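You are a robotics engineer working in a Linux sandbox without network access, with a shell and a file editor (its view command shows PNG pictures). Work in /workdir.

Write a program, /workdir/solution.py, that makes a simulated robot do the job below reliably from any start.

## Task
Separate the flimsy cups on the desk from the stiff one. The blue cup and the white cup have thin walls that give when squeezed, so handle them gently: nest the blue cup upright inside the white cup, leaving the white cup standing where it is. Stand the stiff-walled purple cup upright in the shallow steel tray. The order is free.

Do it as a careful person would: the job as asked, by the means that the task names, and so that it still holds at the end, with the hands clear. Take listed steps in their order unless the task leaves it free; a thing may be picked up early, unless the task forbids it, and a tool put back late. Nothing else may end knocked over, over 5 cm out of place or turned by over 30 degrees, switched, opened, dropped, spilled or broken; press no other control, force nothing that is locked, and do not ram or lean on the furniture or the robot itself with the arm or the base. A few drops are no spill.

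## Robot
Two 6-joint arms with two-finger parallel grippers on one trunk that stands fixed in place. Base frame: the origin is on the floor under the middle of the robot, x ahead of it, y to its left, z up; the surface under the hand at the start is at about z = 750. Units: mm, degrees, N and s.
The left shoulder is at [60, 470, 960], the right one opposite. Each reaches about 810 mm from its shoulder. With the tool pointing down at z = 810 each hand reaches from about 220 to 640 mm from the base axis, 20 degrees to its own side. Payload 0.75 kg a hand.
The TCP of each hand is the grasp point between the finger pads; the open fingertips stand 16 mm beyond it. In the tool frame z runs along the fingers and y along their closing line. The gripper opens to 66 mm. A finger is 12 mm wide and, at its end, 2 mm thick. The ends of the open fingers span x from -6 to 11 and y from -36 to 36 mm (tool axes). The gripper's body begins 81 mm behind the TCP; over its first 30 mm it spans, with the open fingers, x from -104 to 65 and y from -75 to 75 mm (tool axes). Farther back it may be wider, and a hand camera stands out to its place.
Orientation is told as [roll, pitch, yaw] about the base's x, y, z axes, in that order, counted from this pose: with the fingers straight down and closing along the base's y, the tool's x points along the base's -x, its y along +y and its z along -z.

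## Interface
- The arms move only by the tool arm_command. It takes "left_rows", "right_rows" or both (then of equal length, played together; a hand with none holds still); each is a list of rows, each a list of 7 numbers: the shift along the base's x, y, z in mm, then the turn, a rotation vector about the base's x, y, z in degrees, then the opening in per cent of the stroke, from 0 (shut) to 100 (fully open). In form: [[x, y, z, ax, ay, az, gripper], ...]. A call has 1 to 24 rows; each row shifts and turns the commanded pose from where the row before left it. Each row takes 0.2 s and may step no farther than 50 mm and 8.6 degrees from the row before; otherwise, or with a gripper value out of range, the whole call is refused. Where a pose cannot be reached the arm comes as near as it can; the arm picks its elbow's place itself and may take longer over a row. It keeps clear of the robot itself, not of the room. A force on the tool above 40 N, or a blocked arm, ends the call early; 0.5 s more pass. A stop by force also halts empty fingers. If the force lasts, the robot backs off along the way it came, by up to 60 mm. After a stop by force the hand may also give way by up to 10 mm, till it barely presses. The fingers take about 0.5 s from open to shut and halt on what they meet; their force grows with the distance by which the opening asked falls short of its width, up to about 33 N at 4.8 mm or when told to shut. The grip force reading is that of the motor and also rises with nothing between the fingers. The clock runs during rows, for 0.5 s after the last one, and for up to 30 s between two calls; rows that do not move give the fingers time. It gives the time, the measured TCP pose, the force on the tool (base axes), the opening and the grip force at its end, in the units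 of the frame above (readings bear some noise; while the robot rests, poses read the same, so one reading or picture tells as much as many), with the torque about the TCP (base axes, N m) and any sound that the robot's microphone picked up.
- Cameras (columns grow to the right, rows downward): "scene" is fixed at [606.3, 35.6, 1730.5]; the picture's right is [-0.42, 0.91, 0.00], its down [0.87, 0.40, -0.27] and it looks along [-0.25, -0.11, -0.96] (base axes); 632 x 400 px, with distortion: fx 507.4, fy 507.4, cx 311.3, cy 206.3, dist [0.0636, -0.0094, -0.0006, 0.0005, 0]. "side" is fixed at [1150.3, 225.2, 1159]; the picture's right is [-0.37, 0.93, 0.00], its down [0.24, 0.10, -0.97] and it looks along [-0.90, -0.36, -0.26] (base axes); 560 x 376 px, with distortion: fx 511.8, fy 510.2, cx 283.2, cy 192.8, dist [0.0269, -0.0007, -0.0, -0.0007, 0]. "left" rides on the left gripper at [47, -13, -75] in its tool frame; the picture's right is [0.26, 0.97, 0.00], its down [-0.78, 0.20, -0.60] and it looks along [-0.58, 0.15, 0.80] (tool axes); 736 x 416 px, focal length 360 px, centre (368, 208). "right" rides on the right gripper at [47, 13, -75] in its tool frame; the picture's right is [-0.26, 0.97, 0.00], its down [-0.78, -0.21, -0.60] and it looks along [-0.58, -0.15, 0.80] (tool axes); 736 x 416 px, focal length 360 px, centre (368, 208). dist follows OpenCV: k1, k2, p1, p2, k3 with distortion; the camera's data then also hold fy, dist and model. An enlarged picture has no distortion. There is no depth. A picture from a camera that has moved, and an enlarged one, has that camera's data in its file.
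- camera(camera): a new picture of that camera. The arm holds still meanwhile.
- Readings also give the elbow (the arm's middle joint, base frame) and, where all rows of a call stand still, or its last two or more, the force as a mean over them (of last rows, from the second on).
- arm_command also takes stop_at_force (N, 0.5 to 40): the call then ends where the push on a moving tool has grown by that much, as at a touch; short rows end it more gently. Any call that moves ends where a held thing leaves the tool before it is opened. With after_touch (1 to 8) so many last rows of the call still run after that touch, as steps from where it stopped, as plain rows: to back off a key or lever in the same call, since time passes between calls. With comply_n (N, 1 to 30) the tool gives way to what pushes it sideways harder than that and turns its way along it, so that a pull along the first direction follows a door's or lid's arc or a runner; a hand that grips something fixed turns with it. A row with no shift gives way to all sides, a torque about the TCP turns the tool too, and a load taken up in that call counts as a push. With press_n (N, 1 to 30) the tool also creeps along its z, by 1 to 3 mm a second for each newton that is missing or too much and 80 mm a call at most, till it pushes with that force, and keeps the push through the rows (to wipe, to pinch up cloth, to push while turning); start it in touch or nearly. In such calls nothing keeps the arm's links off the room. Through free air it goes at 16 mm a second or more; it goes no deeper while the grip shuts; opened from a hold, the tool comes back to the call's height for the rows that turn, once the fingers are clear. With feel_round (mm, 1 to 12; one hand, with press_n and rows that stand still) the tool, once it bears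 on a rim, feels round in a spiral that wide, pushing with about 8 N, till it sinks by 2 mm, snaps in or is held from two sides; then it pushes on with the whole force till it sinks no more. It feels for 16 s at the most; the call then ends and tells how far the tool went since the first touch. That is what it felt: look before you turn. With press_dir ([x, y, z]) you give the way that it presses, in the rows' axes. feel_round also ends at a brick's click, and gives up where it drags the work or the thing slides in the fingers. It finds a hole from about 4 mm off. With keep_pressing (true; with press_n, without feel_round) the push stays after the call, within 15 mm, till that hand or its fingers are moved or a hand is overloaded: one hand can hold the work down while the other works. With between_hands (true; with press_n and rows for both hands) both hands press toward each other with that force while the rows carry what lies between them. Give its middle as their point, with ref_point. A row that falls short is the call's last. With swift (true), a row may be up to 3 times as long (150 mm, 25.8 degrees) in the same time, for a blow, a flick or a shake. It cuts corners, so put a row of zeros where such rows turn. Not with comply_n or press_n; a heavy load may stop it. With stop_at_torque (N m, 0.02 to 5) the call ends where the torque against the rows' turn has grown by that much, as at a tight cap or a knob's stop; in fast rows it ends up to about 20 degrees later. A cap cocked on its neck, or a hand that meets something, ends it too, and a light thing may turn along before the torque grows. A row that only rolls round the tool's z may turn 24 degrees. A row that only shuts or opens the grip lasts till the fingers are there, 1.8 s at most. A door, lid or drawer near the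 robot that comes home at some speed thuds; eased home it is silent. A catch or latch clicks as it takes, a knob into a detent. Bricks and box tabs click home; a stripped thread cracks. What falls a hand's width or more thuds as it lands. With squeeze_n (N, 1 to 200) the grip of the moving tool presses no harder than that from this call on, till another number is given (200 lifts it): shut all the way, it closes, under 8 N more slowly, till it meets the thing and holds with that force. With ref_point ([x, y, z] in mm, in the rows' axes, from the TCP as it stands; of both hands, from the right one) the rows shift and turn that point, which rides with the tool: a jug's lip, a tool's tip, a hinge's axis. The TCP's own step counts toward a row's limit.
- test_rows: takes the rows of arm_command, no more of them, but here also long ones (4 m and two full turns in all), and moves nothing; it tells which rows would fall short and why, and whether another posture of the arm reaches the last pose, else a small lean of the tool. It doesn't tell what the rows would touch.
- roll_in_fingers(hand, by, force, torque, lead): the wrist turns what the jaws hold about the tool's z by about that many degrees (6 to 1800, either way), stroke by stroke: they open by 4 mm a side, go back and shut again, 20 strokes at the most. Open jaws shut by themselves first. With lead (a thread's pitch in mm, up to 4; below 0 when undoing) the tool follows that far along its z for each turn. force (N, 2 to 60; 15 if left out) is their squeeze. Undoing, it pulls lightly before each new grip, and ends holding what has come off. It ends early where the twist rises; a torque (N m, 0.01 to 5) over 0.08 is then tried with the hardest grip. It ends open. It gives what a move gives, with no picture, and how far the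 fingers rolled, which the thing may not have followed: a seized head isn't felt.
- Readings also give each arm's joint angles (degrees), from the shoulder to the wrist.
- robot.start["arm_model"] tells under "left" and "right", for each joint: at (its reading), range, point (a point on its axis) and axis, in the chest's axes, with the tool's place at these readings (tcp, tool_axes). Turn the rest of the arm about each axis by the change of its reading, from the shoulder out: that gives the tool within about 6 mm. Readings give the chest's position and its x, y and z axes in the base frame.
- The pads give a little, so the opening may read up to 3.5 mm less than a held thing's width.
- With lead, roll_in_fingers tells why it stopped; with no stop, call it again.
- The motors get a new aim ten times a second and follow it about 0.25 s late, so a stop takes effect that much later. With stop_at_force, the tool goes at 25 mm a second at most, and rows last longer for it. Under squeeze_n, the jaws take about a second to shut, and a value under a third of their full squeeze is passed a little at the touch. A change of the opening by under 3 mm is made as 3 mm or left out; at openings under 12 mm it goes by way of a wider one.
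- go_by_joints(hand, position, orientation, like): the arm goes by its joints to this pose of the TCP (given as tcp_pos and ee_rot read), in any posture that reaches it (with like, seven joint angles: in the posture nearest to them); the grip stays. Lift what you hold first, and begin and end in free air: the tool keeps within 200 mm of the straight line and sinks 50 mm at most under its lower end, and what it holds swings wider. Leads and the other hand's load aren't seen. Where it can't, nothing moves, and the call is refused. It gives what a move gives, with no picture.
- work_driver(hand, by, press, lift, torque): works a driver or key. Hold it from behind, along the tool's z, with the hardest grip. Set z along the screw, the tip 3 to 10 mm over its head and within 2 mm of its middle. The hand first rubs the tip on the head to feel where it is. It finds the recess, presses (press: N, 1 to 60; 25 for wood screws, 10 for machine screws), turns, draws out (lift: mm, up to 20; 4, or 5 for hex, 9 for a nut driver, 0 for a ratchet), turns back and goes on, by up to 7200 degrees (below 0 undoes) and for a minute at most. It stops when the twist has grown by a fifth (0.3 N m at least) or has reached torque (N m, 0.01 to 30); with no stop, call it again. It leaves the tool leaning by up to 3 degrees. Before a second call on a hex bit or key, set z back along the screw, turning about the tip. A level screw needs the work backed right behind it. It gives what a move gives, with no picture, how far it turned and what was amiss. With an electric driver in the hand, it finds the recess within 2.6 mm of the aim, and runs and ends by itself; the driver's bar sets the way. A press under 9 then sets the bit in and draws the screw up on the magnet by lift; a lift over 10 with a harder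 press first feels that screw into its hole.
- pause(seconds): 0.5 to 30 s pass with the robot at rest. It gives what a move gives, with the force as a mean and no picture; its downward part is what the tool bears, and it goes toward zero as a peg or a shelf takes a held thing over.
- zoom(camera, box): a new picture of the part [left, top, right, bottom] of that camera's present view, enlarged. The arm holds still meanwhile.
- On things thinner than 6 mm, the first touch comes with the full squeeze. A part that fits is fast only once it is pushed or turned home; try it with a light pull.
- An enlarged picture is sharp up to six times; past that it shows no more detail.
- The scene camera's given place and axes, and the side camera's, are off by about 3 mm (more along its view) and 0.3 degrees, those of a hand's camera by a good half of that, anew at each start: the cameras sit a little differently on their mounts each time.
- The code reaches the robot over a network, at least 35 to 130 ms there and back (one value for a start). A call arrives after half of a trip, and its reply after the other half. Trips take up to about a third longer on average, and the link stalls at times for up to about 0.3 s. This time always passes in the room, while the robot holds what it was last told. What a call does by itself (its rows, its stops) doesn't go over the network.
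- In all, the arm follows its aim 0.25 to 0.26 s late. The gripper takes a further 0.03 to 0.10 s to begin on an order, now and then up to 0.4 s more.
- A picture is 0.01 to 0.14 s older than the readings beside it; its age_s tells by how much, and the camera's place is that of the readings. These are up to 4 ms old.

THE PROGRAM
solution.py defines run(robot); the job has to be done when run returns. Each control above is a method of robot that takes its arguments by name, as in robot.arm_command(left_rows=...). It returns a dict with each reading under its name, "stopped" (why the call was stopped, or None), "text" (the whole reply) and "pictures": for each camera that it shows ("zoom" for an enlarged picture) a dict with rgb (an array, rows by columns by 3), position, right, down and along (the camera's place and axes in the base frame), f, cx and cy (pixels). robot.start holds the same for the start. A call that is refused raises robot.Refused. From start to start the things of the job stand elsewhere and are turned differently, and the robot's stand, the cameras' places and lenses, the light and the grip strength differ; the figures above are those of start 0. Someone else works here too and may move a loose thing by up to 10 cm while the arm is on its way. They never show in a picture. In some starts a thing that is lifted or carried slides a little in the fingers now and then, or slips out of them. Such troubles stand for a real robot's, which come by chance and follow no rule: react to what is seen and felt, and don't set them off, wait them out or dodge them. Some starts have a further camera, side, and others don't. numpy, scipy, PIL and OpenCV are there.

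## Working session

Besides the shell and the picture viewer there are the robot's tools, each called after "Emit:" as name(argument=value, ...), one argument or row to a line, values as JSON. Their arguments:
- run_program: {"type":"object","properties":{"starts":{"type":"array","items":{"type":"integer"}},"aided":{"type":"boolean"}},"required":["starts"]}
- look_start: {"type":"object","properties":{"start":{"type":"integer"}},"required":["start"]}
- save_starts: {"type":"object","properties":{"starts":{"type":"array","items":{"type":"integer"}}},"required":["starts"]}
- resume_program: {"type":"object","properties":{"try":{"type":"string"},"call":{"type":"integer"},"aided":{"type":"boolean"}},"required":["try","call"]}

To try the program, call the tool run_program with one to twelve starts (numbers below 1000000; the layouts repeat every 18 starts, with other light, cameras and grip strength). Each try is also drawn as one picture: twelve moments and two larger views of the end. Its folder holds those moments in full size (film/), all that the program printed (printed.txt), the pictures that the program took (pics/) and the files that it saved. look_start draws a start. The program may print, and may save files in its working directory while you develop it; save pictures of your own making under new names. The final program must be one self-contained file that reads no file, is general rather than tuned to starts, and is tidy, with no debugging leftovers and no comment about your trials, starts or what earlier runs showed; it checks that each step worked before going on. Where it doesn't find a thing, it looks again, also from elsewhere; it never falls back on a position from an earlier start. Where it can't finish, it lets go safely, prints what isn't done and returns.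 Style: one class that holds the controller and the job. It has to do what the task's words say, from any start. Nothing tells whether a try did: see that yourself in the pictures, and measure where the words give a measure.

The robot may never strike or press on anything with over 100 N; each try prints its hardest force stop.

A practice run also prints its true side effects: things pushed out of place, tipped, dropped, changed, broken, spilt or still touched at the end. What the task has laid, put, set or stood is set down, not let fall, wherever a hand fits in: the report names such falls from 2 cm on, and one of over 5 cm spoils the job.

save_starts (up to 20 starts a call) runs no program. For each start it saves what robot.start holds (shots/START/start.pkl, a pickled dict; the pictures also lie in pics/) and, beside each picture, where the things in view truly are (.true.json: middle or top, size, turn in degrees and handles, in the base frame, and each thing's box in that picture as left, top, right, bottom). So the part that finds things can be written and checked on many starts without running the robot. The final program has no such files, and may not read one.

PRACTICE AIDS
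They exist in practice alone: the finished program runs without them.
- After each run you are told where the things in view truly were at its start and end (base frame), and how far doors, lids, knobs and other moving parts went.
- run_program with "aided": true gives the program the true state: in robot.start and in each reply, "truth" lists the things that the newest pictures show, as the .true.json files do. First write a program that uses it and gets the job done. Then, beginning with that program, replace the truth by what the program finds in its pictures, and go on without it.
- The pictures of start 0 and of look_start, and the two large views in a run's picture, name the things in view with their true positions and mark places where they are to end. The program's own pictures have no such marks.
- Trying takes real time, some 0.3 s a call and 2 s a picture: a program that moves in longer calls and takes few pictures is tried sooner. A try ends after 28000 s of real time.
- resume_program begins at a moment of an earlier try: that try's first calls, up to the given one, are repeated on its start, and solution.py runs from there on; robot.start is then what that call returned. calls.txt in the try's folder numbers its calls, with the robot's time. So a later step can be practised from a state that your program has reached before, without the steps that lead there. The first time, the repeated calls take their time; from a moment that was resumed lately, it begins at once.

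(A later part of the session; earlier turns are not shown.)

```bash
cd /workdir && wc -l job.py dev.py && sed -n 1,420p job.py
```

```text
  747 job.py
   69 dev.py
  816 total
"""Stand the purple cup in the steel tray and nest the blue cup in the white one.

The cups are wider than the jaws, so a hand takes one by pinching its wall at the rim. The scene camera finds the
things, each hand camera shows how far its arm's readings are off, and the free hand watches the other set a cup down.
Poses are 4 x 4 matrices in the base frame; a thing's origin is the middle of its rim, with z out of its mouth.
"""
from itertools import product
from types import SimpleNamespace

import cv2
import numpy as np
from numpy.linalg import inv, norm
from scipy.spatial.distance import cdist
from scipy.spatial.transform import Rotation

DESK = 750.0
WORK_X, WORK_Y = (230.0, 850.0), (-560.0, 560.0)
CUPS = {
    "blue": SimpleNamespace(rim=34.8, foot=24.6, height=85.0, squeeze=5),
    "white": SimpleNamespace(rim=34.8, foot=24.6, height=85.0, squeeze=5),
    "purple": SimpleNamespace(rim=39.8, foot=33.6, height=75.0, squeeze=20),
}
LIP = 1.3
TRAY = SimpleNamespace(length=196.0, width=116.0, height=18.0)  # inside its rim
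JOBS = {"purple": "tray", "blue": "white"}
NAMES = {"tray": "steel tray", **{kind: kind + " cup" for kind in CUPS}}
SCALE_ERROR = {"blue": 0.005, "purple": 0.007, "white": 0.015, "tray": 0.015}  # of a distance judged by size
SEAT = {"tray": 3.0, "white": 33.0}  # height above the desk of the foot of a cup that stands in each
PLAY = {"tray": 10.0, "white": 4.5}  # how far off the middle that foot may go in

SHOULDER = {"left": np.array([60.0, 470.0, 960.0]), "right": np.array([60.0, -470.0, 960.0])}
INWARD, OTHER = {"left": -1, "right": 1}, {"left": "right", "right": "left"}
UPPER_ARM, FOREARM, HAND = np.array([60.0, 0.0, 300.0]), 300.0, 200.0
FLANGE = np.array([[0.0, 0.0, 1.0], [0.0, 1.0, 0.0], [-1.0, 0.0, 0.0]])
FINGERS_DOWN = np.diag([-1.0, 1.0, -1.0])
FINGER = SimpleNamespace(corner=np.array([6.5, 0.0, 16.0]), width=11.0, flare=11.5)
GRIPPER = np.array([*product((-104, -50, 0, 35), (-75, -25, 25, 75), [-81]), *product([65], (-35, 0, 35), (-65, -110))], float)
EASY_JOINTS = np.array([[-110, -60, 48, -80, 25, -110], [110, 62, 150, 80, 110, 110]])
DEAD_BAND = np.array([0.15, 1.15, 0.3, 0.25, 0.3, 0.2])  # degrees by which friction makes each joint trail its aim
READING_ERROR = np.array([5, 5, 3, 1.5, 1, 1.2, 3, 2.5, 2.5])  # spread of the arm's shift (mm) and joint offsets (degrees)
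READING_DRIFT = np.array([1, 1, 1, 0.2, 0.3, 0.3, 0.8, 0.5, 0.5])  # how much these change in a move
STANDING = np.array([8, 8, 4, 0.1, 0.1, 3])  # spread (mm, degrees) of a standing thing's pose round a guess
HARDEST_PLAN, TRIES = 120, 6
UP = np.array([0.0, 0.0, 1.0])


# ---------------------------------------------------------------- geometry

def rot(axes, degrees):
    return Rotation.from_euler(axes, degrees, degrees=True).as_matrix()


def turn(vector):
    return Rotation.from_rotvec(vector, degrees=True).as_matrix()


def turn_of(matrix):
    return Rotation.from_matrix(matrix[:3, :3]).as_rotvec(degrees=True)


def frame(place=(0, 0, 0), axes=np.eye(3)):
    pose = np.eye(4)
    pose[:3, :3], pose[:3, 3] = axes, place
    return pose


def apply(pose, points):
    return np.asarray(points) @ pose[:3, :3].T + pose[:3, 3]


def raised(pose, height):
    return frame(height * UP) @ pose


def tilt(pose):
    return np.degrees(np.arccos(np.clip(pose[2, 2], -1, 1)))


def apart(pose, other):
    return norm(pose[:2, 3] - other[:2, 3])


def levelled(pose, height, eye):
    """The upright pose at a known height that lies on the same line of sight."""
    sight = pose[:3, 3] - eye
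    return frame(pose[:3, 3] + sight * (height - pose[2, 3]) / sight[2], rot("z", turn_of(pose)[2]))


def nudge(step, pivot):
    """The motion that turns by step[3:] about the pivot and shifts by step[:3]."""
    axes = turn(step[3:])
    return frame(pivot - axes @ pivot + step[:3], axes)


def unit(vectors):
    return vectors / np.maximum(norm(vectors, axis=-1, keepdims=True), 1e-9)


def ring(count):
    angles = np.linspace(0, 2 * np.pi, count, endpoint=False)
    return np.c_[np.cos(angles), np.sin(angles), 0 * angles]


def eased(steps):
    """Shares of a way, slow at both ends, with no step longer than one of so many equal ones."""
    share = np.linspace(0, 1, int(np.ceil(1.5 * steps)) + 2)[1:]
    return share ** 2 * (3 - 2 * share)


def middle(kind, pose):
    return apply(pose, [0, 0, -CUPS.get(kind, TRAY).height / 2])


def tool_pose(hand, joints):
    upper = rot("ZY", joints[:2])
    fore = upper @ rot("y", joints[2] - 90)
    flange = fore @ rot("XYX", joints[3:])
    return frame(SHOULDER[hand] + upper @ UPPER_ARM + FOREARM * fore[:, 0] + HAND * flange[:, 0], flange @ FLANGE)


def joint_angles(hand, pose):
    """Elbow-up joint angles for a tool pose; out of reach, those of the stretched arm."""
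    wrist = apply(pose, [0, 0, -HAND]) - SHOULDER[hand]
    upper, offset = norm(UPPER_ARM), np.arctan2(UPPER_ARM[0], UPPER_ARM[2])
    bend = np.arccos(np.clip((wrist @ wrist - upper ** 2 - FOREARM ** 2) / (2 * upper * FOREARM), -1, 1))
    lean = np.arctan2(np.hypot(*wrist[:2]), wrist[2]) - np.arctan2(FOREARM * np.sin(bend), upper + FOREARM * np.cos(bend))
    arm = np.degrees([np.arctan2(wrist[1], wrist[0]), lean - offset, bend + offset])
    rest = rot("ZY", [arm[0], arm[1] + arm[2] - 90]).T @ pose[:3, :3] @ FLANGE.T
    roll, twist = np.arctan2(rest[1, 0], -rest[2, 0]), np.arctan2(rest[0, 1], rest[0, 2])
    return np.r_[arm, np.degrees([roll, np.arccos(np.clip(rest[0, 0], -1, 1)), twist])]


# ---------------------------------------------------------------- planning

def strain(hand, pose):
    """How many degrees a pose lies outside the postures in which the arm moves freely."""
    joints = joint_angles(hand, pose)
    return norm(joints - np.clip(joints, *EASY_JOINTS))


def pinch(kind, side, lean):
    """The tool's pose in a cup's frame with its wall between the fingers, which lean toward the cup's x."""
    cup = CUPS[kind]
    depth = np.interp(lean, (25, 55), (20, 13))
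    behind, ahead = depth * np.tan(np.radians(lean + FINGER.flare)), FINGER.width * np.cos(np.radians(lean))
    taper = np.degrees(np.arctan2(cup.rim - cup.foot, cup.height))
    wall = frame([0, -side * (cup.rim - 3.5), 0], rot("x", side * taper))
    return wall @ frame([(behind - ahead) / 2, 0, -depth], rot("y", -lean) @ FINGERS_DOWN) @ frame(-FINGER.corner)


def backed_off(grasp, side, distance):
    """A pose short of a grasp from which the hand's camera sees the cup."""
    return raised(grasp @ frame([0.3 * distance, 20 * side, -0.95 * distance]), 0.7 * max(150 - tilt(grasp), 0))


def crowding(points, things):
    """How far any of the points comes into the 25 mm of free air kept round the cups."""
    gaps = [np.hypot(np.maximum(norm(points[:, :2] - pose[:2, 3], axis=1) - CUPS[kind].rim, 0),
                     np.maximum(points[:, 2] - pose[2, 3], 0)).min() for kind, pose in things.items() if kind in CUPS]
    return 25 - min([25, *gaps])


def plan_carry(kind, start, end, things):
    """The easiest hand and pinch that take a cup from one place of its rim to another."""
    others = {name: pose for name, pose in things.items() if name != kind}
    plans = []
    for hand, side, lean in product(SHOULDER, (-1, 1), range(10, 56, 5)):
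        grip, ends = pinch(kind, side, lean), []
        for place in (start, end):
            bearing = np.degrees(np.arctan2(*(place - SHOULDER[hand])[1::-1])) - 20 * side
            options = []
            for swivel in range(-60, 61, 15):
                grasp = frame(place, rot("z", bearing + swivel)) @ grip
                poses = [grasp, raised(grasp, DESK + 190 - place[2])]
                poses += [backed_off(grasp, side, distance) for distance in (60, 100) if place is start]
                cost = max(strain(hand, pose) for pose in poses) ** 2 / 3 + abs(swivel) / 10
                cost += max(crowding(apply(pose, GRIPPER), others) for pose in poses) ** 2 / 8
                options.append((cost, grasp))
            ends.append(min(options, key=lambda option: option[0]))
        cost = lean / 2 + 4 * (side != INWARD[hand]) + ends[0][0] + ends[1][0]
        plans.append(SimpleNamespace(cost=cost, hand=hand, side=side, grip=grip, grasp=ends[0][1], release=ends[1][1]))
    return min(plans, key=lambda plan: plan.cost)


def plan_watch(hand, camera, spot, things, busy):
    """A tool pose whose camera looks aslant at a cup with its rim at a spot, clear of the other hand's busy poses."""
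    target = spot - 30 * UP
    sight = camera[:3, :3] @ unit(np.array([0, -0.2, 1]))
    spine = np.linspace([0, 0, 16], [0, 0, -HAND], 5)
    taken = np.concatenate([apply(pose, np.r_[GRIPPER, spine]) for pose in busy])
    others = {name: pose for name, pose in things.items() if norm(pose[:2, 3] - spot[:2]) > 40}
    options = []
    for yaw, lean, distance in product(range(-30, 131, 10), (20, 28, 36), range(300, 581, 40)):
        axes = rot("ZY", [INWARD[hand] * yaw, -lean]) @ FINGERS_DOWN
        eye = target - distance * axes @ sight
        pose = frame(eye - axes @ camera[:3, 3], axes)
        cost = strain(hand, pose) ** 2 / 3 + distance / 20 + abs(lean - 28) / 4 + abs(yaw - 45) / 20
        cost += crowding(np.linspace([*spot[:2], DESK], eye, 20), others) / 2
        cost += max(180 - cdist(apply(pose, np.r_[GRIPPER, spine]), taken).min(), 0) ** 2 / 150
        cost += max(DESK + 170 - pose[2, 3], 0) + max(np.abs(apply(pose, GRIPPER)[:, 1]).max() - 440, 0)
        options.append((cost, pose))
    return min(options, key=lambda option: option[0])[1]


# ---------------------------------------------------------------- vision

def make_view(picture):
    """A picture as a pinhole view with brightness, blue-red and magenta-green channels relative to the desk."""
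    rgb = picture["rgb"]
    focal = np.array([picture["f"], picture.get("fy", picture["f"])], float)
    centre = np.array([picture["cx"], picture["cy"]], float) - 0.5
    if picture.get("dist") is not None:
        lens = np.array([[focal[0], 0, centre[0]], [0, focal[1], centre[1]], [0, 0, 1]])
        rgb = cv2.undistort(rgb, lens, np.asarray(picture["dist"], float))
    image = cv2.GaussianBlur(rgb.astype(np.float32), (0, 0), 0.7)
    grey = image.mean(2)
    usable = image.max(2) < 250
    image /= np.maximum(np.median(image[usable & (grey >= np.percentile(grey[usable], 80))], axis=0), 1)
    red, green, blue = image.transpose(2, 0, 1)
    channels = np.dstack([image.mean(2), blue - red, (red + blue) / 2 - green])
    light, bluish, purplish = cv2.GaussianBlur(channels, (0, 0), 1.2).transpose(2, 0, 1)
    dark = (light < 0.3) & (bluish < 0.1) & (purplish < 0.055)
    scale = light + 0.1
    purple = np.clip((purplish / scale - 0.03) / 0.04, 0, 1) * (bluish < 4 * purplish)
    masks = {"purple": purple,
             "blue": np.clip((bluish / scale - 0.15) / 0.15, 0, 1) * (1 - purple),
             "white": np.clip((-purplish / scale - 0.004) / 0.012, 0, 1) * (np.abs(bluish / scale) < 0.25)}
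    u, _, vt = np.linalg.svd(np.array([picture["right"], picture["down"], picture["along"]], float).T)
    return SimpleNamespace(pose=frame(picture["position"], u @ vt), focal=focal, centre=centre, channels=channels, hidden_below=0.0,
                           dark=cv2.morphologyEx(dark.astype(np.float32), cv2.MORPH_OPEN, np.ones((3, 3))),
                           masks={k: np.where(dark, 0, 2 * m - 1).astype(np.float32) for k, m in masks.items()})


def project(view, points):
    local = (points - view.pose[:3, 3]) @ view.pose[:3, :3]
    return local[..., :2] / np.maximum(local[..., 2:], 1.0) * view.focal + view.centre


def sample(image, pixels, outside=0.0):
    pixels = pixels.astype(np.float32)
    return cv2.remap(image, pixels[..., 0], pixels[..., 1], cv2.INTER_LINEAR, borderValue=(outside,) * 4)


def edges_in_sight(kind, eye):
    """Rows of point, direction, whether on the silhouette and whether on a cup's light lip, in the thing's frame."""
    if kind == "tray":
        x, y = TRAY.length / 2, TRAY.width / 2
        return np.array([[t, s * y, 0, 1, 0, 0, 0, 0] for s in (-1, 1) for t in np.linspace(15 - x, x - 15, 30)]
                        + [[s * x, t, 0, 0, 1, 0, 0, 0] for s in (-1, 1) for t in np.linspace(15 - y, y - 15, 18)])
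    cup, out = CUPS[kind], ring(80)
    radius_at_eye = cup.rim + eye[2] * (cup.rim - cup.foot) / cup.height
    facing = out @ eye > radius_at_eye
    outer = facing != (eye[2] > 0)
    lip = ~outer | (kind == "white" and eye[2] > 0)
    rim = np.c_[(cup.rim - LIP / 2 * lip[:, None]) * out, np.cross(UP, out), outer, lip]
    foot = np.c_[cup.foot * out - cup.height * UP, np.cross(UP, out), np.tile([1, 0], (80, 1))]
    rows = [rim[facing | (eye[2] > 0)], foot[facing != (eye[2] < -cup.height)]]
    if abs(radius_at_eye) < np.hypot(*eye[:2]):
        for side in (-1, 1):
            angle = np.arctan2(eye[1], eye[0]) + side * np.arccos(radius_at_eye / np.hypot(*eye[:2]))
            way = np.array([np.cos(angle), np.sin(angle), 0.0])
            slant = (cup.foot - cup.rim) * way - cup.height * UP
            rows.append([[*(cup.rim * way + share * slant), *unit(slant), 1, 0] for share in np.linspace(0.05, 0.95, 20)])
    return np.concatenate(rows)


def outline(view, kind, pose):
    """Points on a thing's visible edges, with their pixels and the way out across the edge in the picture."""
    rows = edges_in_sight(kind, apply(inv(pose), view.pose[:3, 3]))
    rows = rows[apply(pose, rows[:, :3])[:, 2] > view.hidden_below]
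    points = apply(pose, rows[:, :3])
    pixels = project(view, points)
    normal = unit(project(view, apply(pose, rows[:, :3] + 0.5 * rows[:, 3:6])) - pixels)[:, ::-1] * [1, -1]
    normal *= np.where(((pixels - project(view, middle(kind, pose))) * normal).sum(1) < 0, -1, 1)[:, None]
    return SimpleNamespace(points=points, pixels=pixels, normal=normal, outer=rows[:, 6] > 0, lip=rows[:, 7] > 0)


def find_edges(view, kind, pose, reach):
    """For the unhidden points of the outline: the way across it and how many pixels off the picture's edge is."""
    edge = outline(view, kind, pose)
    points, normal = edge.points, edge.normal
    offsets = np.arange(-reach - 1, reach + 1.1, 0.5)
    line = edge.pixels[:, None] + offsets[:, None] * normal[:, None]
    band = [line + k * normal[:, None, ::-1] * [1, -1] for k in (-2, -1, 0, 1, 2)]
    inside, profile, outside = (np.mean([sample(view.channels, row + k * normal[:, None]) for row in band], axis=0)
                                for k in (-2.5, 0, 2.5))
    slope = np.gradient(profile, 0.5, axis=1)
    fading = -slope @ {"blue": [0, 2, 0], "purple": [0, 1, 5], "white": [0, -1, -6], "tray": [0, 0, 0]}[kind]
    ridge = (2 * profile - inside - outside)[..., 0] / 3
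    strength = np.where(edge.lip[:, None], ridge, fading + np.abs(slope[..., 0]) * (kind in ("white", "tray")))
    free = np.max([sample(view.dark, line + k * normal[:, None], 1.0) for k in (-4, 0, 4)], axis=0) < 0.5
    before, here, after = strength[:, :-2], strength[:, 1:-1], strength[:, 2:]
    peak = (here > before) & (here >= after) & (here > 0.008) & free[:, 1:-1]
    merit = np.where(peak, np.sqrt(np.abs(here)) * np.exp(-(offsets[1:-1] / reach) ** 2), 0)
    best = np.arange(len(points)), merit.argmax(1)
    curve = np.minimum(before[best] - 2 * here[best] + after[best], -1e-9)
    miss = offsets[1:-1][best[1]] + np.clip(0.25 * (before[best] - after[best]) / curve, -0.25, 0.25)
    weight = np.where(merit[best] > 0, np.clip(here[best] / 0.03, 0, 1), 0)
    shown = free[:, len(offsets) // 2]
    return points[shown], normal[shown], miss[shown], weight[shown]


def fit(view, kind, pose, pivot, spread, step):
    """From a first guess of it, the nudge of about the given spread that lays a thing's outline on the picture's edges."""
    prior = np.diag(1.0 / np.square(2 * spread))
    for reach in (12, 8, 6, 4, 3, 3, 2, 2):
        motion = nudge(step, pivot)
        points, normal, miss, weight = find_edges(view, kind, motion @ pose, reach)
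        pixels, home = project(view, points), apply(inv(motion), points)
        slopes = np.array([((project(view, apply(nudge(step + d, pivot), home)) - pixels) * normal).sum(1) / 0.01
                           for d in 0.01 * np.eye(6)]).T
        change = np.zeros(6)
        for _ in range(4):
            trust = 0.3 * weight / (1 + ((miss - slopes @ change) / (0.35 * reach)) ** 2) ** 2
            knowledge = slopes.T @ (trust[:, None] * slopes)
            change = np.linalg.solve(knowledge + prior, slopes.T @ (trust * miss) - prior @ step)
        step = step + change
    hits = np.sum(weight * (np.abs(miss) < 1.2))
    sight = np.r_[pose[:3, 3] - view.pose[:3, 3], 0, 0, 0]
    caution = inv(np.eye(6) + knowledge @ (np.outer(sight, sight) * SCALE_ERROR[kind] ** 2 + np.diag([0.5, 0.5, 0.5, 0, 0, 0])))
    return SimpleNamespace(pose=nudge(step, pivot) @ pose, step=step, hits=hits, share=hits / max(len(points), 40),
                           knowledge=caution @ knowledge, evidence=caution @ (knowledge + prior) @ step)


def colour_of(view, kind, pose):
    """Which of the cups' colours fills most of a cup's outline."""
    pixels = outline(view, kind, pose).pixels
    inside = pixels.mean(0) + np.array([0.4, 0.8])[:, None, None] * (pixels - pixels.mean(0))
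    return next((colour for colour in ("blue", "purple") if sample(view.masks[colour], inside).mean() > 0), "white")


def search(view, kind, pose, pivot, spread):
    """The best fit of a thing near a pose: trial nudges are sifted by colour and blurred edges, then fitted."""
    drawn, centre = outline(view, kind, pose), middle(kind, pose)
    edge, normal, rim = drawn.points[::2], drawn.normal[::2], drawn.points[drawn.outer][::3]
    probes = np.concatenate([edge] + [centre + k * (rim - centre) for k in (0.5, 0.9, 1.1, 1.3)])
    blur = min(1.2 * view.focal[0] / norm(centre - view.pose[:3, 3]), 6)
    slope = blur * np.dstack(np.gradient(cv2.GaussianBlur(view.channels[..., 0], (0, 0), blur))[::-1])
    slope = np.float32(slope / (norm(slope, axis=2, keepdims=True) + 0.005))
    dice, spread = np.random.default_rng(0), np.asarray(spread, float)
    steps = 1.3 * spread * dice.normal(size=(6000, 6))
    for scatter in (0.3, 0.15, 0.08, 0.0):
        pixels = project(view, (probes - pivot) @ turn(steps[:, 3:]).transpose(0, 2, 1) + pivot + steps[:, None, :3])
        scores = np.square((sample(slope, pixels[:, :len(edge)]) * normal).sum(2)).mean(1)
        if kind in CUPS:
            colour = sample(view.masks[kind], pixels[:, len(edge):]) * np.repeat([1, 1, -1, -1], len(rim))
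            scores += (0.3 if kind == "white" else 1.5) * colour.mean(1)
        best = steps[np.argsort(0.004 * np.square(steps / spread).sum(1) - scores)[:40]]
        steps = np.r_[best, np.repeat(best, 30, axis=0) + scatter * spread * dice.normal(size=(1200, 6))]
    fits = [fit(view, kind, pose, pivot, spread, step) for step in (np.zeros(6), best.mean(0), *best[:4])]
    found = max(fits, key=lambda found: found.hits - 0.5 * np.square(found.step / spread).sum())
    if kind in CUPS and colour_of(view, kind, found.pose) != kind:
        found.share = 0.0
    return found


def best_apart(scores, places, count=4):
    """Indices of the best scores whose places lie well apart."""
    scores, chosen = np.array(scores), []
    for _ in range(count):
        chosen.append(scores.argmax())
        scores[norm(places - places[chosen[-1]], axis=1) < 50] = -np.inf
    return chosen


def cup_guesses(view, kind):
    """Likely poses of a standing cup: round patches of its colour or, for the white one, of the shade in its hollow."""
    cup = CUPS[kind]
    places = np.array(list(product(np.arange(*WORK_X, 5), np.arange(*WORK_Y, 5), [DESK + cup.height])))
    cue = np.maximum(view.masks[kind], 0)
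    if kind == "white":
        cue = np.minimum(1 - view.channels[..., 0], 0.5) * (np.maximum(view.masks["blue"], view.masks["purple"]) <= 0)
    pixels = [project(view, places[:, None] + k * cup.rim * ring(16)) for k in (0.3, 0.75, 1.25)]
    core, wall, around = (sample(cue, circle) for circle in pixels)
    scores = core.mean(1) + wall.mean(1) - around.mean(1) - np.quantile(around, 0.8, axis=1)
    scores -= 0.5 * sample(view.dark, pixels[1], 1.0).mean(1)
    return [frame(places[i]) for i in best_apart(scores, places) if scores[i] > 0.1]


def tray_guesses(view):
    """Likely poses of the tray: light rectangles of its size in a top view of the desk."""
    cell = 2.5
    grid = np.dstack([*np.mgrid[-240:240, -240:240] * cell, np.zeros((480, 480))])
    long, wide = round((TRAY.length / 2 - 3) / cell), round((TRAY.width / 2 - 3) / cell)
    scores, poses = [], []
    for angle in range(0, 180, 4):
        pose = frame([np.mean(WORK_X), 0, DESK + TRAY.height], rot("z", angle))
        light = sample(view.channels, project(view, apply(pose, grid)))[..., 0]
        dx, dy = np.square(np.gradient(np.log(light + 0.1)))
        lengthwise = (dy - dx) / (dx + dy + 0.04 ** 2)
        sides, ends = cv2.blur(lengthwise, (3, 2 * long - 10)), cv2.blur(-lengthwise, (2 * wide - 10, 3))
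        rim = np.array([np.roll(sides, s * wide, 1) for s in (-1, 1)] + [np.roll(ends, s * long, 0) for s in (-1, 1)])
        bright = cv2.blur(np.float32(light > 0.35), (2 * wide - 8, 2 * long - 8))
        score = (rim.mean(0) + rim.min(0)) * np.minimum(1.5 * bright, 1)
        scores.append(score.max())
        poses.append(pose @ frame(grid.reshape(-1, 3)[score.argmax()]))
    return [poses[i] for i in best_apart(scores, np.array(poses)[:, :3, 3]) if scores[i] > 0.5]


# ---------------------------------------------------------------- the robot and its job

class CupSorter:
    """Drives both arms through the job. A step that did not work raises RuntimeError."""

    def __init__(self, robot):
        self.robot, self.readings = robot, robot.start
        self.cameras = {name: make_view(picture) for name, picture in robot.start["pictures"].items()}
        self.arms = {hand: SimpleNamespace(aim=self.joints(hand), sag=np.zeros(6), opening=100.0, load=None, error=np.zeros(9),
                                           doubt=np.diag(READING_ERROR ** 2),
                                           camera=inv(self.read_pose(hand)) @ self.cameras[hand].pose) for hand in SHOULDER}
        self.things = {}

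    # ------------------------------------------------------------ moving

    def read_pose(self, hand):
        return frame(self.readings[hand + "_tcp_pos"], rot("xyz", self.readings[hand + "_ee_rot"]) @ FINGERS_DOWN)

    def joints(self, hand):
        return joint_angles(hand, self.read_pose(hand))
```

```bash
cd /workdir && sed -n 420,1000p job.py
```

```text
    def pose(self, hand, change=0.0):
        """Where the tool truly is, by the readings and what is known of their error."""
        error = self.arms[hand].error + change
        return frame(error[:3]) @ tool_pose(hand, self.joints(hand) + error[3:])

    def joints_for(self, hand, pose):
        """The joint readings at which the tool is truly at a pose."""
        error = self.arms[hand].error
        return joint_angles(hand, frame(-error[:3]) @ pose) - error[3:]

    def command(self, hand, steps, **options):
        arm = self.arms[hand]
        rows = [[*map(float, step), arm.opening] for step in steps]
        for first in range(0, len(rows), 24):
            self.readings = self.robot.arm_command(**{hand + "_rows": rows[first:first + 24]}, **options)
            if self.readings["stopped"]:
                arm.aim, arm.sag = self.joints(hand), np.zeros(6)
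                raise RuntimeError(self.readings["stopped"])

    def follow(self, hand, path):
        """Run through joint readings, aiming each joint ahead by its sag and its friction's dead band."""
        arm, start = self.arms[hand], self.joints(hand)
        passed, way, steps = start, np.zeros(6), []
        for joints in path:
            moving = np.abs(joints - passed) > 0.08
            way, passed = np.where(moving, np.sign(joints - passed), way), np.where(moving, joints, passed)
            before = tool_pose(hand, arm.aim)
            arm.aim = np.where(way != 0, joints + arm.sag + way * DEAD_BAND, arm.aim)
            after = tool_pose(hand, arm.aim)
            step = np.r_[after[:3, 3] - before[:3, 3], turn_of(after @ inv(before))]
            parts = int(max(norm(step[:3]) / 49, norm(step[3:]) / 8.4)) + 1
            steps += [step / parts] * parts
        self.command(hand, steps)
        end = self.joints(hand)
        lead = arm.aim - end
        arm.doubt = arm.doubt + np.diag(READING_DRIFT ** 2) * min(np.abs(end - start).max() / 10, 1)
        sag = np.where(np.abs(end - start) > 0.3, (arm.sag + lead - way * DEAD_BAND) / 2, arm.sag)
        arm.sag = np.clip(sag, lead - DEAD_BAND, lead + DEAD_BAND)

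    def swing(self, hand, goal):
        """Go to a pose through free air, by the joints."""
        start = self.joints(hand)
        change = self.joints_for(hand, goal) - start
        self.follow(hand, start + eased(np.abs(change / [5, 5, 6, 8, 8, 8]).max())[:, None] * change)

    def move(self, hand, goal, pace=30, within=np.inf):
        """Go straight to a pose, at so many mm a row, and try again while the tool rests farther off than asked."""
        for _ in range(6):
            here = self.pose(hand)
            spin, shift = turn_of(goal @ inv(here)), goal[:3, 3] - here[:3, 3]
            wrist = shift - HAND * (goal[:3, 2] - here[:3, 2])
            shares = eased(max(norm(shift) / pace, norm(wrist) / pace, norm(spin) / 6))
            poses = [nudge(share * np.r_[wrist, spin], apply(here, [0, 0, -HAND])) @ here for share in shares]
            self.follow(hand, [self.joints_for(hand, pose) for pose in poses])
            if norm((self.pose(hand)[:3, 3] - goal[:3, 3]) * [1, 1, 0.5]) < within:
                return

    def set_jaws(self, hand, opening, **options):
        self.arms[hand].opening = float(opening)
        self.command(hand, np.zeros((3, 6)), **options)

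    def park(self, hand, yaw=20):
        self.arms[hand].opening = 100.0
        self.swing(hand, tool_pose(hand, np.array([INWARD[hand] * yaw, -25, 108, 0, 97, 0])))

    # ------------------------------------------------------------ seeing

    def lens(self, camera):
        """A camera's whole field of view, from where the camera now truly is."""
        if camera in self.arms:
            self.cameras[camera].pose = self.pose(camera) @ self.arms[camera].camera
        return self.cameras[camera]

    def look(self, camera):
        view = make_view(self.robot.camera(camera=camera)["pictures"][camera])
        view.pose = self.lens(camera).pose
        return view

    def look_closely(self, camera, kind, pose, margin):
        """An enlarged view of a thing with so many mm round it."""
        lens = self.lens(camera)
        size, pixels = np.array(lens.dark.shape[::-1]), outline(lens, kind, pose).pixels
        extent = np.ptp(pixels, axis=0) + 2 * margin * lens.focal / norm(pose[:3, 3] - lens.pose[:3, 3])
        part = size * np.clip(np.max(extent / size), 1 / 5, 1)
        corner = np.clip((pixels.min(0) + pixels.max(0) - part) / 2, 0, size - part)
        view = make_view(self.robot.zoom(camera=camera, box=[int(x) for x in (*corner, *(corner + part))])["pictures"]["zoom"])
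        view.pose = lens.pose
        if kind == "blue" and "white" in self.things and apart(pose, self.things["white"]) < 25:
            view.hidden_below = min(self.things["white"][2, 3], pose[2, 3] - 20)
        return view

    def inspect(self, camera, kind, guess, spread, share=0.45):
        """A thing's pose from a close look near a guess, or None if less than that share of its outline shows."""
        view = self.look_closely(camera, kind, guess, 10 + 2 * spread[0])
        found = search(view, kind, guess, middle(kind, guess), spread)
        return found.pose if found.share > share else None

    def find(self, camera, kind):
        """Look for a thing that stands on the desk and note where it is; tell whether it was seen."""
        view = self.look(camera)
        for guess in tray_guesses(view) if kind == "tray" else cup_guesses(view, kind):
            pose = self.inspect(camera, kind, guess, STANDING)
            if pose is not None:
                self.things[kind] = levelled(pose, guess[2, 3], view.pose[:3, 3])
                return True
        return False

    def calibrate(self, hand, kind, spread):
        """Learn the error of an arm's readings from how its camera sees a thing; tell whether that is in its place."""
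        arm, thing, lens = self.arms[hand], self.things[kind], self.lens(hand)
        eye = lens.pose[:3, 3]
        if np.any(np.abs(project(lens, thing[:3, 3]) - lens.centre) > lens.centre):
            return False
        view = self.look_closely(hand, kind, thing, spread * (12 + norm(thing[:3, 3] - eye) / 8))
        found = search(view, kind, thing, eye, spread * np.array([8, 8, 8, 3, 3, 3]))
        motions = [self.pose(hand) @ inv(self.pose(hand, 0.01 * change)) for change in np.eye(9)]
        slopes = np.array([np.r_[apply(motion, eye) - eye, turn_of(motion)] for motion in motions]).T / 0.01
        doubt = inv(inv(arm.doubt) + slopes.T @ found.knowledge @ slopes)
        change = doubt @ slopes.T @ found.evidence
        self.surprise = np.sqrt(change @ inv(arm.doubt) @ change)
        if found.share < 0.35 or found.hits < 30 or self.surprise > 6:
            return False
        arm.error, arm.doubt = arm.error + change, doubt
        return True

    def find_nest(self, white):
        """Note the blue cup as nested if it shows at that height where the white one, now hidden by it, stood."""
        self.things["white"] = white
        seat = self.seat("blue")
        pose = self.inspect("scene", "blue", seat, STANDING)
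        if pose is None:
            del self.things["white"]
        else:
            self.things["blue"] = levelled(pose, seat[2, 3], self.lens("scene").pose[:3, 3])
            self.things["white"] = raised(self.things["blue"], -SEAT["white"])

    def missing(self):
        return [kind for kind in NAMES if kind not in self.things]

    def survey(self):
        """Find all things anew: from above, then with the arms out of the way elsewhere, then with each hand's camera."""
        white, self.things = self.things.get("white"), {}
        for yaw in (None, -25, 50):
            if yaw is not None and self.missing():
                for hand in SHOULDER:
                    self.park(hand, yaw)
            if "white" in self.missing() and not self.find("scene", "white") and white is not None:
                self.find_nest(white)
            for kind in self.missing():
                self.find("scene", kind)
        for hand in SHOULDER:
            if self.missing():
                self.look_around(hand)

    def look_around(self, hand):
        """Search the desk with a hand's camera for what the scene camera does not show."""
        self.park(OTHER[hand])
        for x, y in ((500, -150), (680, -150), (680, 100), (450, 100)):
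            self.post(hand, np.array([x, INWARD[hand] * y, DESK + 80]), [self.pose(OTHER[hand])])
            for kind in self.missing():
                self.find(hand, kind)
            if not self.missing():
                break
        self.park(hand)

    def post(self, hand, spot, busy):
        """Turn a hand's camera on a spot and learn its place from the things in view; tell which of them it saw."""
        self.swing(hand, plan_watch(hand, self.arms[hand].camera, spot, self.things, busy))
        landmarks = [kind for kind in ("blue", "purple", "white", "tray") if kind in self.things]
        seen = [next((kind for kind in landmarks if self.calibrate(hand, kind, 1.0)), None)]
        return seen + [kind for kind in landmarks if self.calibrate(hand, kind, 0.35)]

    def watch(self, hand, kind, grip, spread):
        """The pose of the cup in a hand, as the other hand's camera or else the scene camera shows it."""
        for camera in (OTHER[hand], "scene"):
            cup = self.inspect(camera, kind, self.pose(hand) @ inv(grip), spread * np.array([10, 10, 10, 6, 6, 0.1]))
            if cup is not None and self.holding(hand):
                return cup
        raise RuntimeError(f"the {NAMES[kind]} is not seen in the fingers")

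    def check_unmoved(self, camera, kind, limit):
        pose = self.inspect(camera, kind, self.things[kind], STANDING / 2, share=0.25)
        if pose is None or apart(pose, self.things[kind]) > limit:
            raise RuntimeError(f"the {NAMES[kind]} is no longer where it was")

    # ------------------------------------------------------------ handling

    def holding(self, hand):
        return self.arms[hand].opening == 0 and self.readings[hand + "_opening"] > 0.8

    def pick(self, kind, plan):
        hand, grasp = plan.hand, plan.grasp
        self.swing(hand, raised(backed_off(grasp, plan.side, 100), 50))
        for distance, spread in ((100, 1.0), (60, 0.5)):
            self.move(hand, backed_off(grasp, plan.side, distance))
            if not self.calibrate(hand, kind, spread):
                raise RuntimeError(f"the {NAMES[kind]} is no longer where it was")
        self.arms[hand].opening = 40.0
        self.move(hand, raised(grasp, 32), within=2.5)
        self.calibrate(hand, kind, 0.31)
        self.move(hand, grasp, pace=15, within=1.5)
        self.arms[hand].load = kind, grasp
        self.set_jaws(hand, 0, squeeze_n=CUPS[kind].squeeze)
        if not self.holding(hand):
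            raise RuntimeError(f"the fingers missed the {NAMES[kind]}")

    def carry(self, hand, goal):
        """Bring the held cup to above a pose of the tool, just high enough to clear what stands on the way."""
        (kind, grasp), here = self.arms[hand].load, self.pose(hand)
        way = np.linspace(here[:2, 3], goal[:2, 3], 20)
        near = [name for name in CUPS if name != kind and name in self.things
                and norm(way - self.things[name][:2, 3], axis=1).min() < 135]
        level = grasp[2, 3] + max([TRAY.height] + [CUPS[name].height for name in near]) + 22
        self.move(hand, raised(here, level - here[2, 3]), pace=20, within=5)
        self.move(hand, raised(goal, level - goal[2, 3]), pace=25, within=4)
        if not self.holding(hand):
            raise RuntimeError(f"the {NAMES[kind]} slipped out")

    def lower(self, hand, kind, grip):
        """Steer the held cup, as the other hand sees it, through the mouth of its place and down onto its seat."""
        base, seat = JOBS[kind], self.seat(kind)
        mouth, play = self.things[base][2, 3] - DESK - SEAT[base], PLAY[base]
        foot = frame(-CUPS[kind].height * UP)
        cup = self.watch(hand, kind, grip, 1.0)
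        self.check_unmoved(OTHER[hand], base, play)
        for _ in range(8):
            grip = inv(cup) @ self.pose(hand)
            ready = apart(cup @ foot, seat) < play / 2 and tilt(cup) < 4 and cup[2, 3] < seat[2, 3] + mouth + 14
            if ready:
                self.move(hand, raised(seat, mouth - 8) @ grip, pace=8)
            else:
                self.move(hand, raised(seat, mouth + 8) @ grip, pace=15, within=play / 3)
            cup = self.watch(hand, kind, grip, 0.5)
            if ready and apart(cup @ foot, seat) < 1.5 * play and tilt(cup) < 6:
                break
        else:
            raise RuntimeError(f"the {NAMES[kind]} would not go into the {NAMES[base]}")
        self.check_unmoved(OTHER[hand], base, 2 * play)
        grip = inv(cup) @ self.pose(hand)
        if base == "white":
            self.move(hand, raised(seat, 16) @ grip, pace=10, within=1.8)
        self.move(hand, raised(seat, 1) @ grip, pace=8)

    def let_go(self, hand):
        self.set_jaws(hand, max(self.arms[hand].opening, 25))
        self.move(hand, raised(self.pose(hand), 50), pace=15, within=6)

    def clear_hands(self):
        """Put a cup that is still held back where it stood, and park both arms."""
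        for hand, arm in self.arms.items():
            if self.holding(hand):
                self.carry(hand, arm.load[1])
                self.move(hand, arm.load[1], pace=10)
            if arm.opening < 100:
                self.let_go(hand)
        for hand, arm in self.arms.items():
            arm.error, arm.doubt = np.zeros(9), np.diag(READING_ERROR ** 2)
            self.park(hand)

    # ------------------------------------------------------------ the job

    def seat(self, kind):
        """The pose in which a cup is to end."""
        return frame([*self.things[JOBS[kind]][:2, 3], DESK + SEAT[JOBS[kind]] + CUPS[kind].height])

    def seated(self, kind):
        if kind not in self.things or JOBS[kind] not in self.things:
            return False
        room = np.array([TRAY.length, TRAY.width]) / 2 - CUPS[kind].foot - 6 if JOBS[kind] == "tray" else 25
        return np.all(np.abs(apply(inv(self.things[JOBS[kind]]), self.things[kind][:3, 3])[:2]) < room)

    def free_spots(self, kind):
        """Places for a cup's rim over bare desk between the arms, the handiest first."""
        view, reach = self.look("scene"), [pose[0, 3] for pose in self.things.values()]
        patch = np.concatenate([radius * ring(60) for radius in range(5, 60, 3)])
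        spots = []
        for x, y in product(np.arange(min(reach), max(reach), 20), range(-120, 121, 20)):
            light = sample(view.channels, project(view, patch[None] + [x, y, DESK]))[..., 0]
            taken = [np.all(np.abs(apply(inv(pose), [x, y, 0])[:2]) < ([160, 120] if name == "tray" else 110))
                     for name, pose in self.things.items()]
            if not any(taken) and light.min() > max(0.5, 0.7 * light.max()):
                spots.append(np.array([x, y, DESK + CUPS[kind].height]))
        return sorted(spots, key=lambda spot: np.hypot(spot[0] - 480, 2 * spot[1]))

    def transfer(self, kind):
        """Take a cup to its seat or, where no one arm reaches both, to a spot from which the other arm goes on."""
        start, end = self.things[kind][:3, 3], self.seat(kind)[:3, 3]
        plan = plan_carry(kind, start, end, self.things)
        for spot in self.free_spots(kind)[:12:3] if plan.cost > 60 else []:
            first, second = plan_carry(kind, start, spot, self.things), plan_carry(kind, spot, end, self.things)
            if max(first.cost, second.cost) < min(plan.cost - 25, HARDEST_PLAN):
                self.pick(kind, first)
                self.carry(first.hand, first.release)
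                self.move(first.hand, first.release, pace=10)
                return self.let_go(first.hand)
        if plan.cost > HARDEST_PLAN:
            raise RuntimeError(f"the {NAMES[kind]} or the {NAMES[JOBS[kind]]} is out of reach")
        busy = [raised(pose, height) for pose in (plan.grasp, backed_off(plan.grasp, plan.side, 100), plan.release)
                for height in (0, 100)]
        self.post(OTHER[plan.hand], end, busy)
        self.check_unmoved(OTHER[plan.hand], JOBS[kind], PLAY[JOBS[kind]])
        self.pick(kind, plan)
        self.carry(plan.hand, plan.release)
        self.lower(plan.hand, kind, plan.grip)
        self.let_go(plan.hand)

    def run(self):
        tries, undone = dict.fromkeys(JOBS, 0), list(JOBS)
        for _ in range(len(JOBS) * TRIES + 4):
            try:
                self.clear_hands()
                self.survey()
                undone = [kind for kind in JOBS if not self.seated(kind)]
                kind = next((kind for kind in undone if tries[kind] < TRIES), None)
                if kind is None:
                    break
                tries[kind] += 1
                if {kind, JOBS[kind]}.isdisjoint(self.missing()):
                    self.transfer(kind)
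            except (RuntimeError, self.robot.Refused) as trouble:
                print(f"Starting over: {trouble}")
        for kind in undone:
            print(f"Not done: the {NAMES[kind]} is not seen upright in the {NAMES[JOBS[kind]]}.")


def run(robot):
    CupSorter(robot).run()
```

```bash
cd /workdir && cat dev.py && ls
```

```text
import sys; sys.path.insert(0,'/workdir')
import pickle,cv2,numpy as np,traceback,shutil
import job
from job import *
np.set_printoptions(precision=1,suppress=True,linewidth=220)
def run(robot):
    shutil.copy('/workdir/job.py','job_copy.py')
    L=open('log.txt','w'); rec=[]; S=[None]; last={'truth':robot.start.get('truth')}
    def p(*a): print(f"{S[0].readings['time']:6.1f}" if S[0] else '',*a,file=L,flush=True)
    def truth():
        T=last['truth'] or []; out={}; cups=[t for t in T if t['name']=='rinse cup']
        for n,t in zip(('blue','white'),cups): out[n if len(cups)==2 else 'rinse']=t
        for t in T:
            if t['name']=='mixer cup': out['purple']=t
            if t['name']=='instrument tray' and 'centre' in t: out['tray']=t
        return out
    shown={}
    def tr():
        s=''
        for k,t in truth().items():
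            x=f"{k[0].upper()}{[int(c) for c in t['centre']]}t{t['tilt']}y{int(t.get('yaw',0))} "
            if shown.get(k)!=x: s+=x; shown[k]=x
        return s
    class R:
        start=robot.start; Refused=robot.Refused; n=0
        def __getattr__(s,name):
            def f(**k):
                r=getattr(robot,name)(**k); R.n+=1
                if r.get('truth'): last['truth']=r['truth']
                if r.get('stopped'): p('STOP',R.n,r['stopped'])
                x=[x for x in r['text'].split('\n') if name=='arm_command' and not x.startswith(('left','right','chest','time','stop'))]
                if x: p('TEXT',x)
                return r
            return f
    mv=job.make_view
    def make_view(pic):
        v=mv(pic); v.pic=pic; return v
    job.make_view=make_view
    se=job.search
    def search(view,kind,pose,pivot,spread):
        f=se(view,kind,pose,pivot,spread); n=len(rec)
        pic=dict(view.pic); pic['rgb']=cv2.imencode('.png',pic['rgb'])[1]
        rec.append(dict(pic=pic,vpose=view.pose,kind=kind,pose=pose,pivot=pivot,spread=spread,truth=truth(),found=f.pose,share=f.share,things=dict(S[0].things)))
        im=view.pic['rgb'][:,:,::-1].copy()
        for T,col in ((pose,(0,160,255)),(f.pose,(0,255,0))):
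            for q in outline(view,kind,T).pixels[::1 if T is f.pose else 3]:
                if abs(q).max()<3000: cv2.circle(im,(int(q[0]*16),int(q[1]*16)),16,col,-1,cv2.LINE_AA,4)
        cv2.imwrite(f'f{n:02d}_{kind}.jpg',im)
        p(f'  f{n:02d} c{R.n}',kind,'step',f.step,f'hits {f.hits:.0f} share {f.share:.2f} mid',middle(kind,f.pose),f'tilt {tilt(f.pose):.1f}',tr())
        return f
    job.search=search
    def wrap(name,after):
        g=getattr(job.CupSorter,name)
        def f(s,*a,**k):
            try: r=g(s,*a,**k)
            except RuntimeError as e: p(name,'RAISED',e,tr()); raise
            after(s,r,*a,**k); return r
        setattr(job.CupSorter,name,f)
    mo=lambda nm:lambda s,r,h,goal,*a,**k:p(nm,f'c{R.n}',h[0],goal[:3,3],'err',s.pose(h)[:3,3]-goal[:3,3],'q',np.round(s.joints(h)).astype(int),'op',s.readings[h+'_opening'],tr())
    wrap('move',mo('move')); wrap('swing',mo('swing'))
    wrap('set_jaws',lambda s,r,h,o,**k:p('jaws',h[0],o,s.readings[h+'_opening'],s.readings[h+'_grasp_force'],tr()))
    wrap('calibrate',lambda s,r,h,*a,**k:p('  cal',h[0],a,r,'sur %.1f'%getattr(s,'surprise',-1),s.arms[h].error))
    wrap('watch',lambda s,r,h,k,*a,**kw:p('  WATCH',k,middle(k,r),round(tilt(r),1),'grip',(inv(r)@s.pose(h))[:3,3]))
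    wrap('transfer',lambda s,r,k:p('TRANSFER ok',k))
    wrap('find',lambda s,r,c,k,*a,**kw:p('find',c,k,r,s.things[k][:3,3] if k in s.things else ''))
    S[0]=job.CupSorter(R())
    try: S[0].run()
    except Exception: p(traceback.format_exc()); raise
    finally: pickle.dump(rec,open('log.pkl','wb'))
__pycache__
an1.py
an2.py
an3.py
an4.py
an5.py
core.py
dbg.py
dev.py
fit1.pkl
fit10.pkl
fit3.pkl
fit9.pkl
job.py
job_v1.py
kin.py
mont.py
mot.py
pics
runs
shots
show.py
solution.py
start0
sv.py
sysid.py
t1.py
t2.py
t3.py
t4.py
vis.py
```

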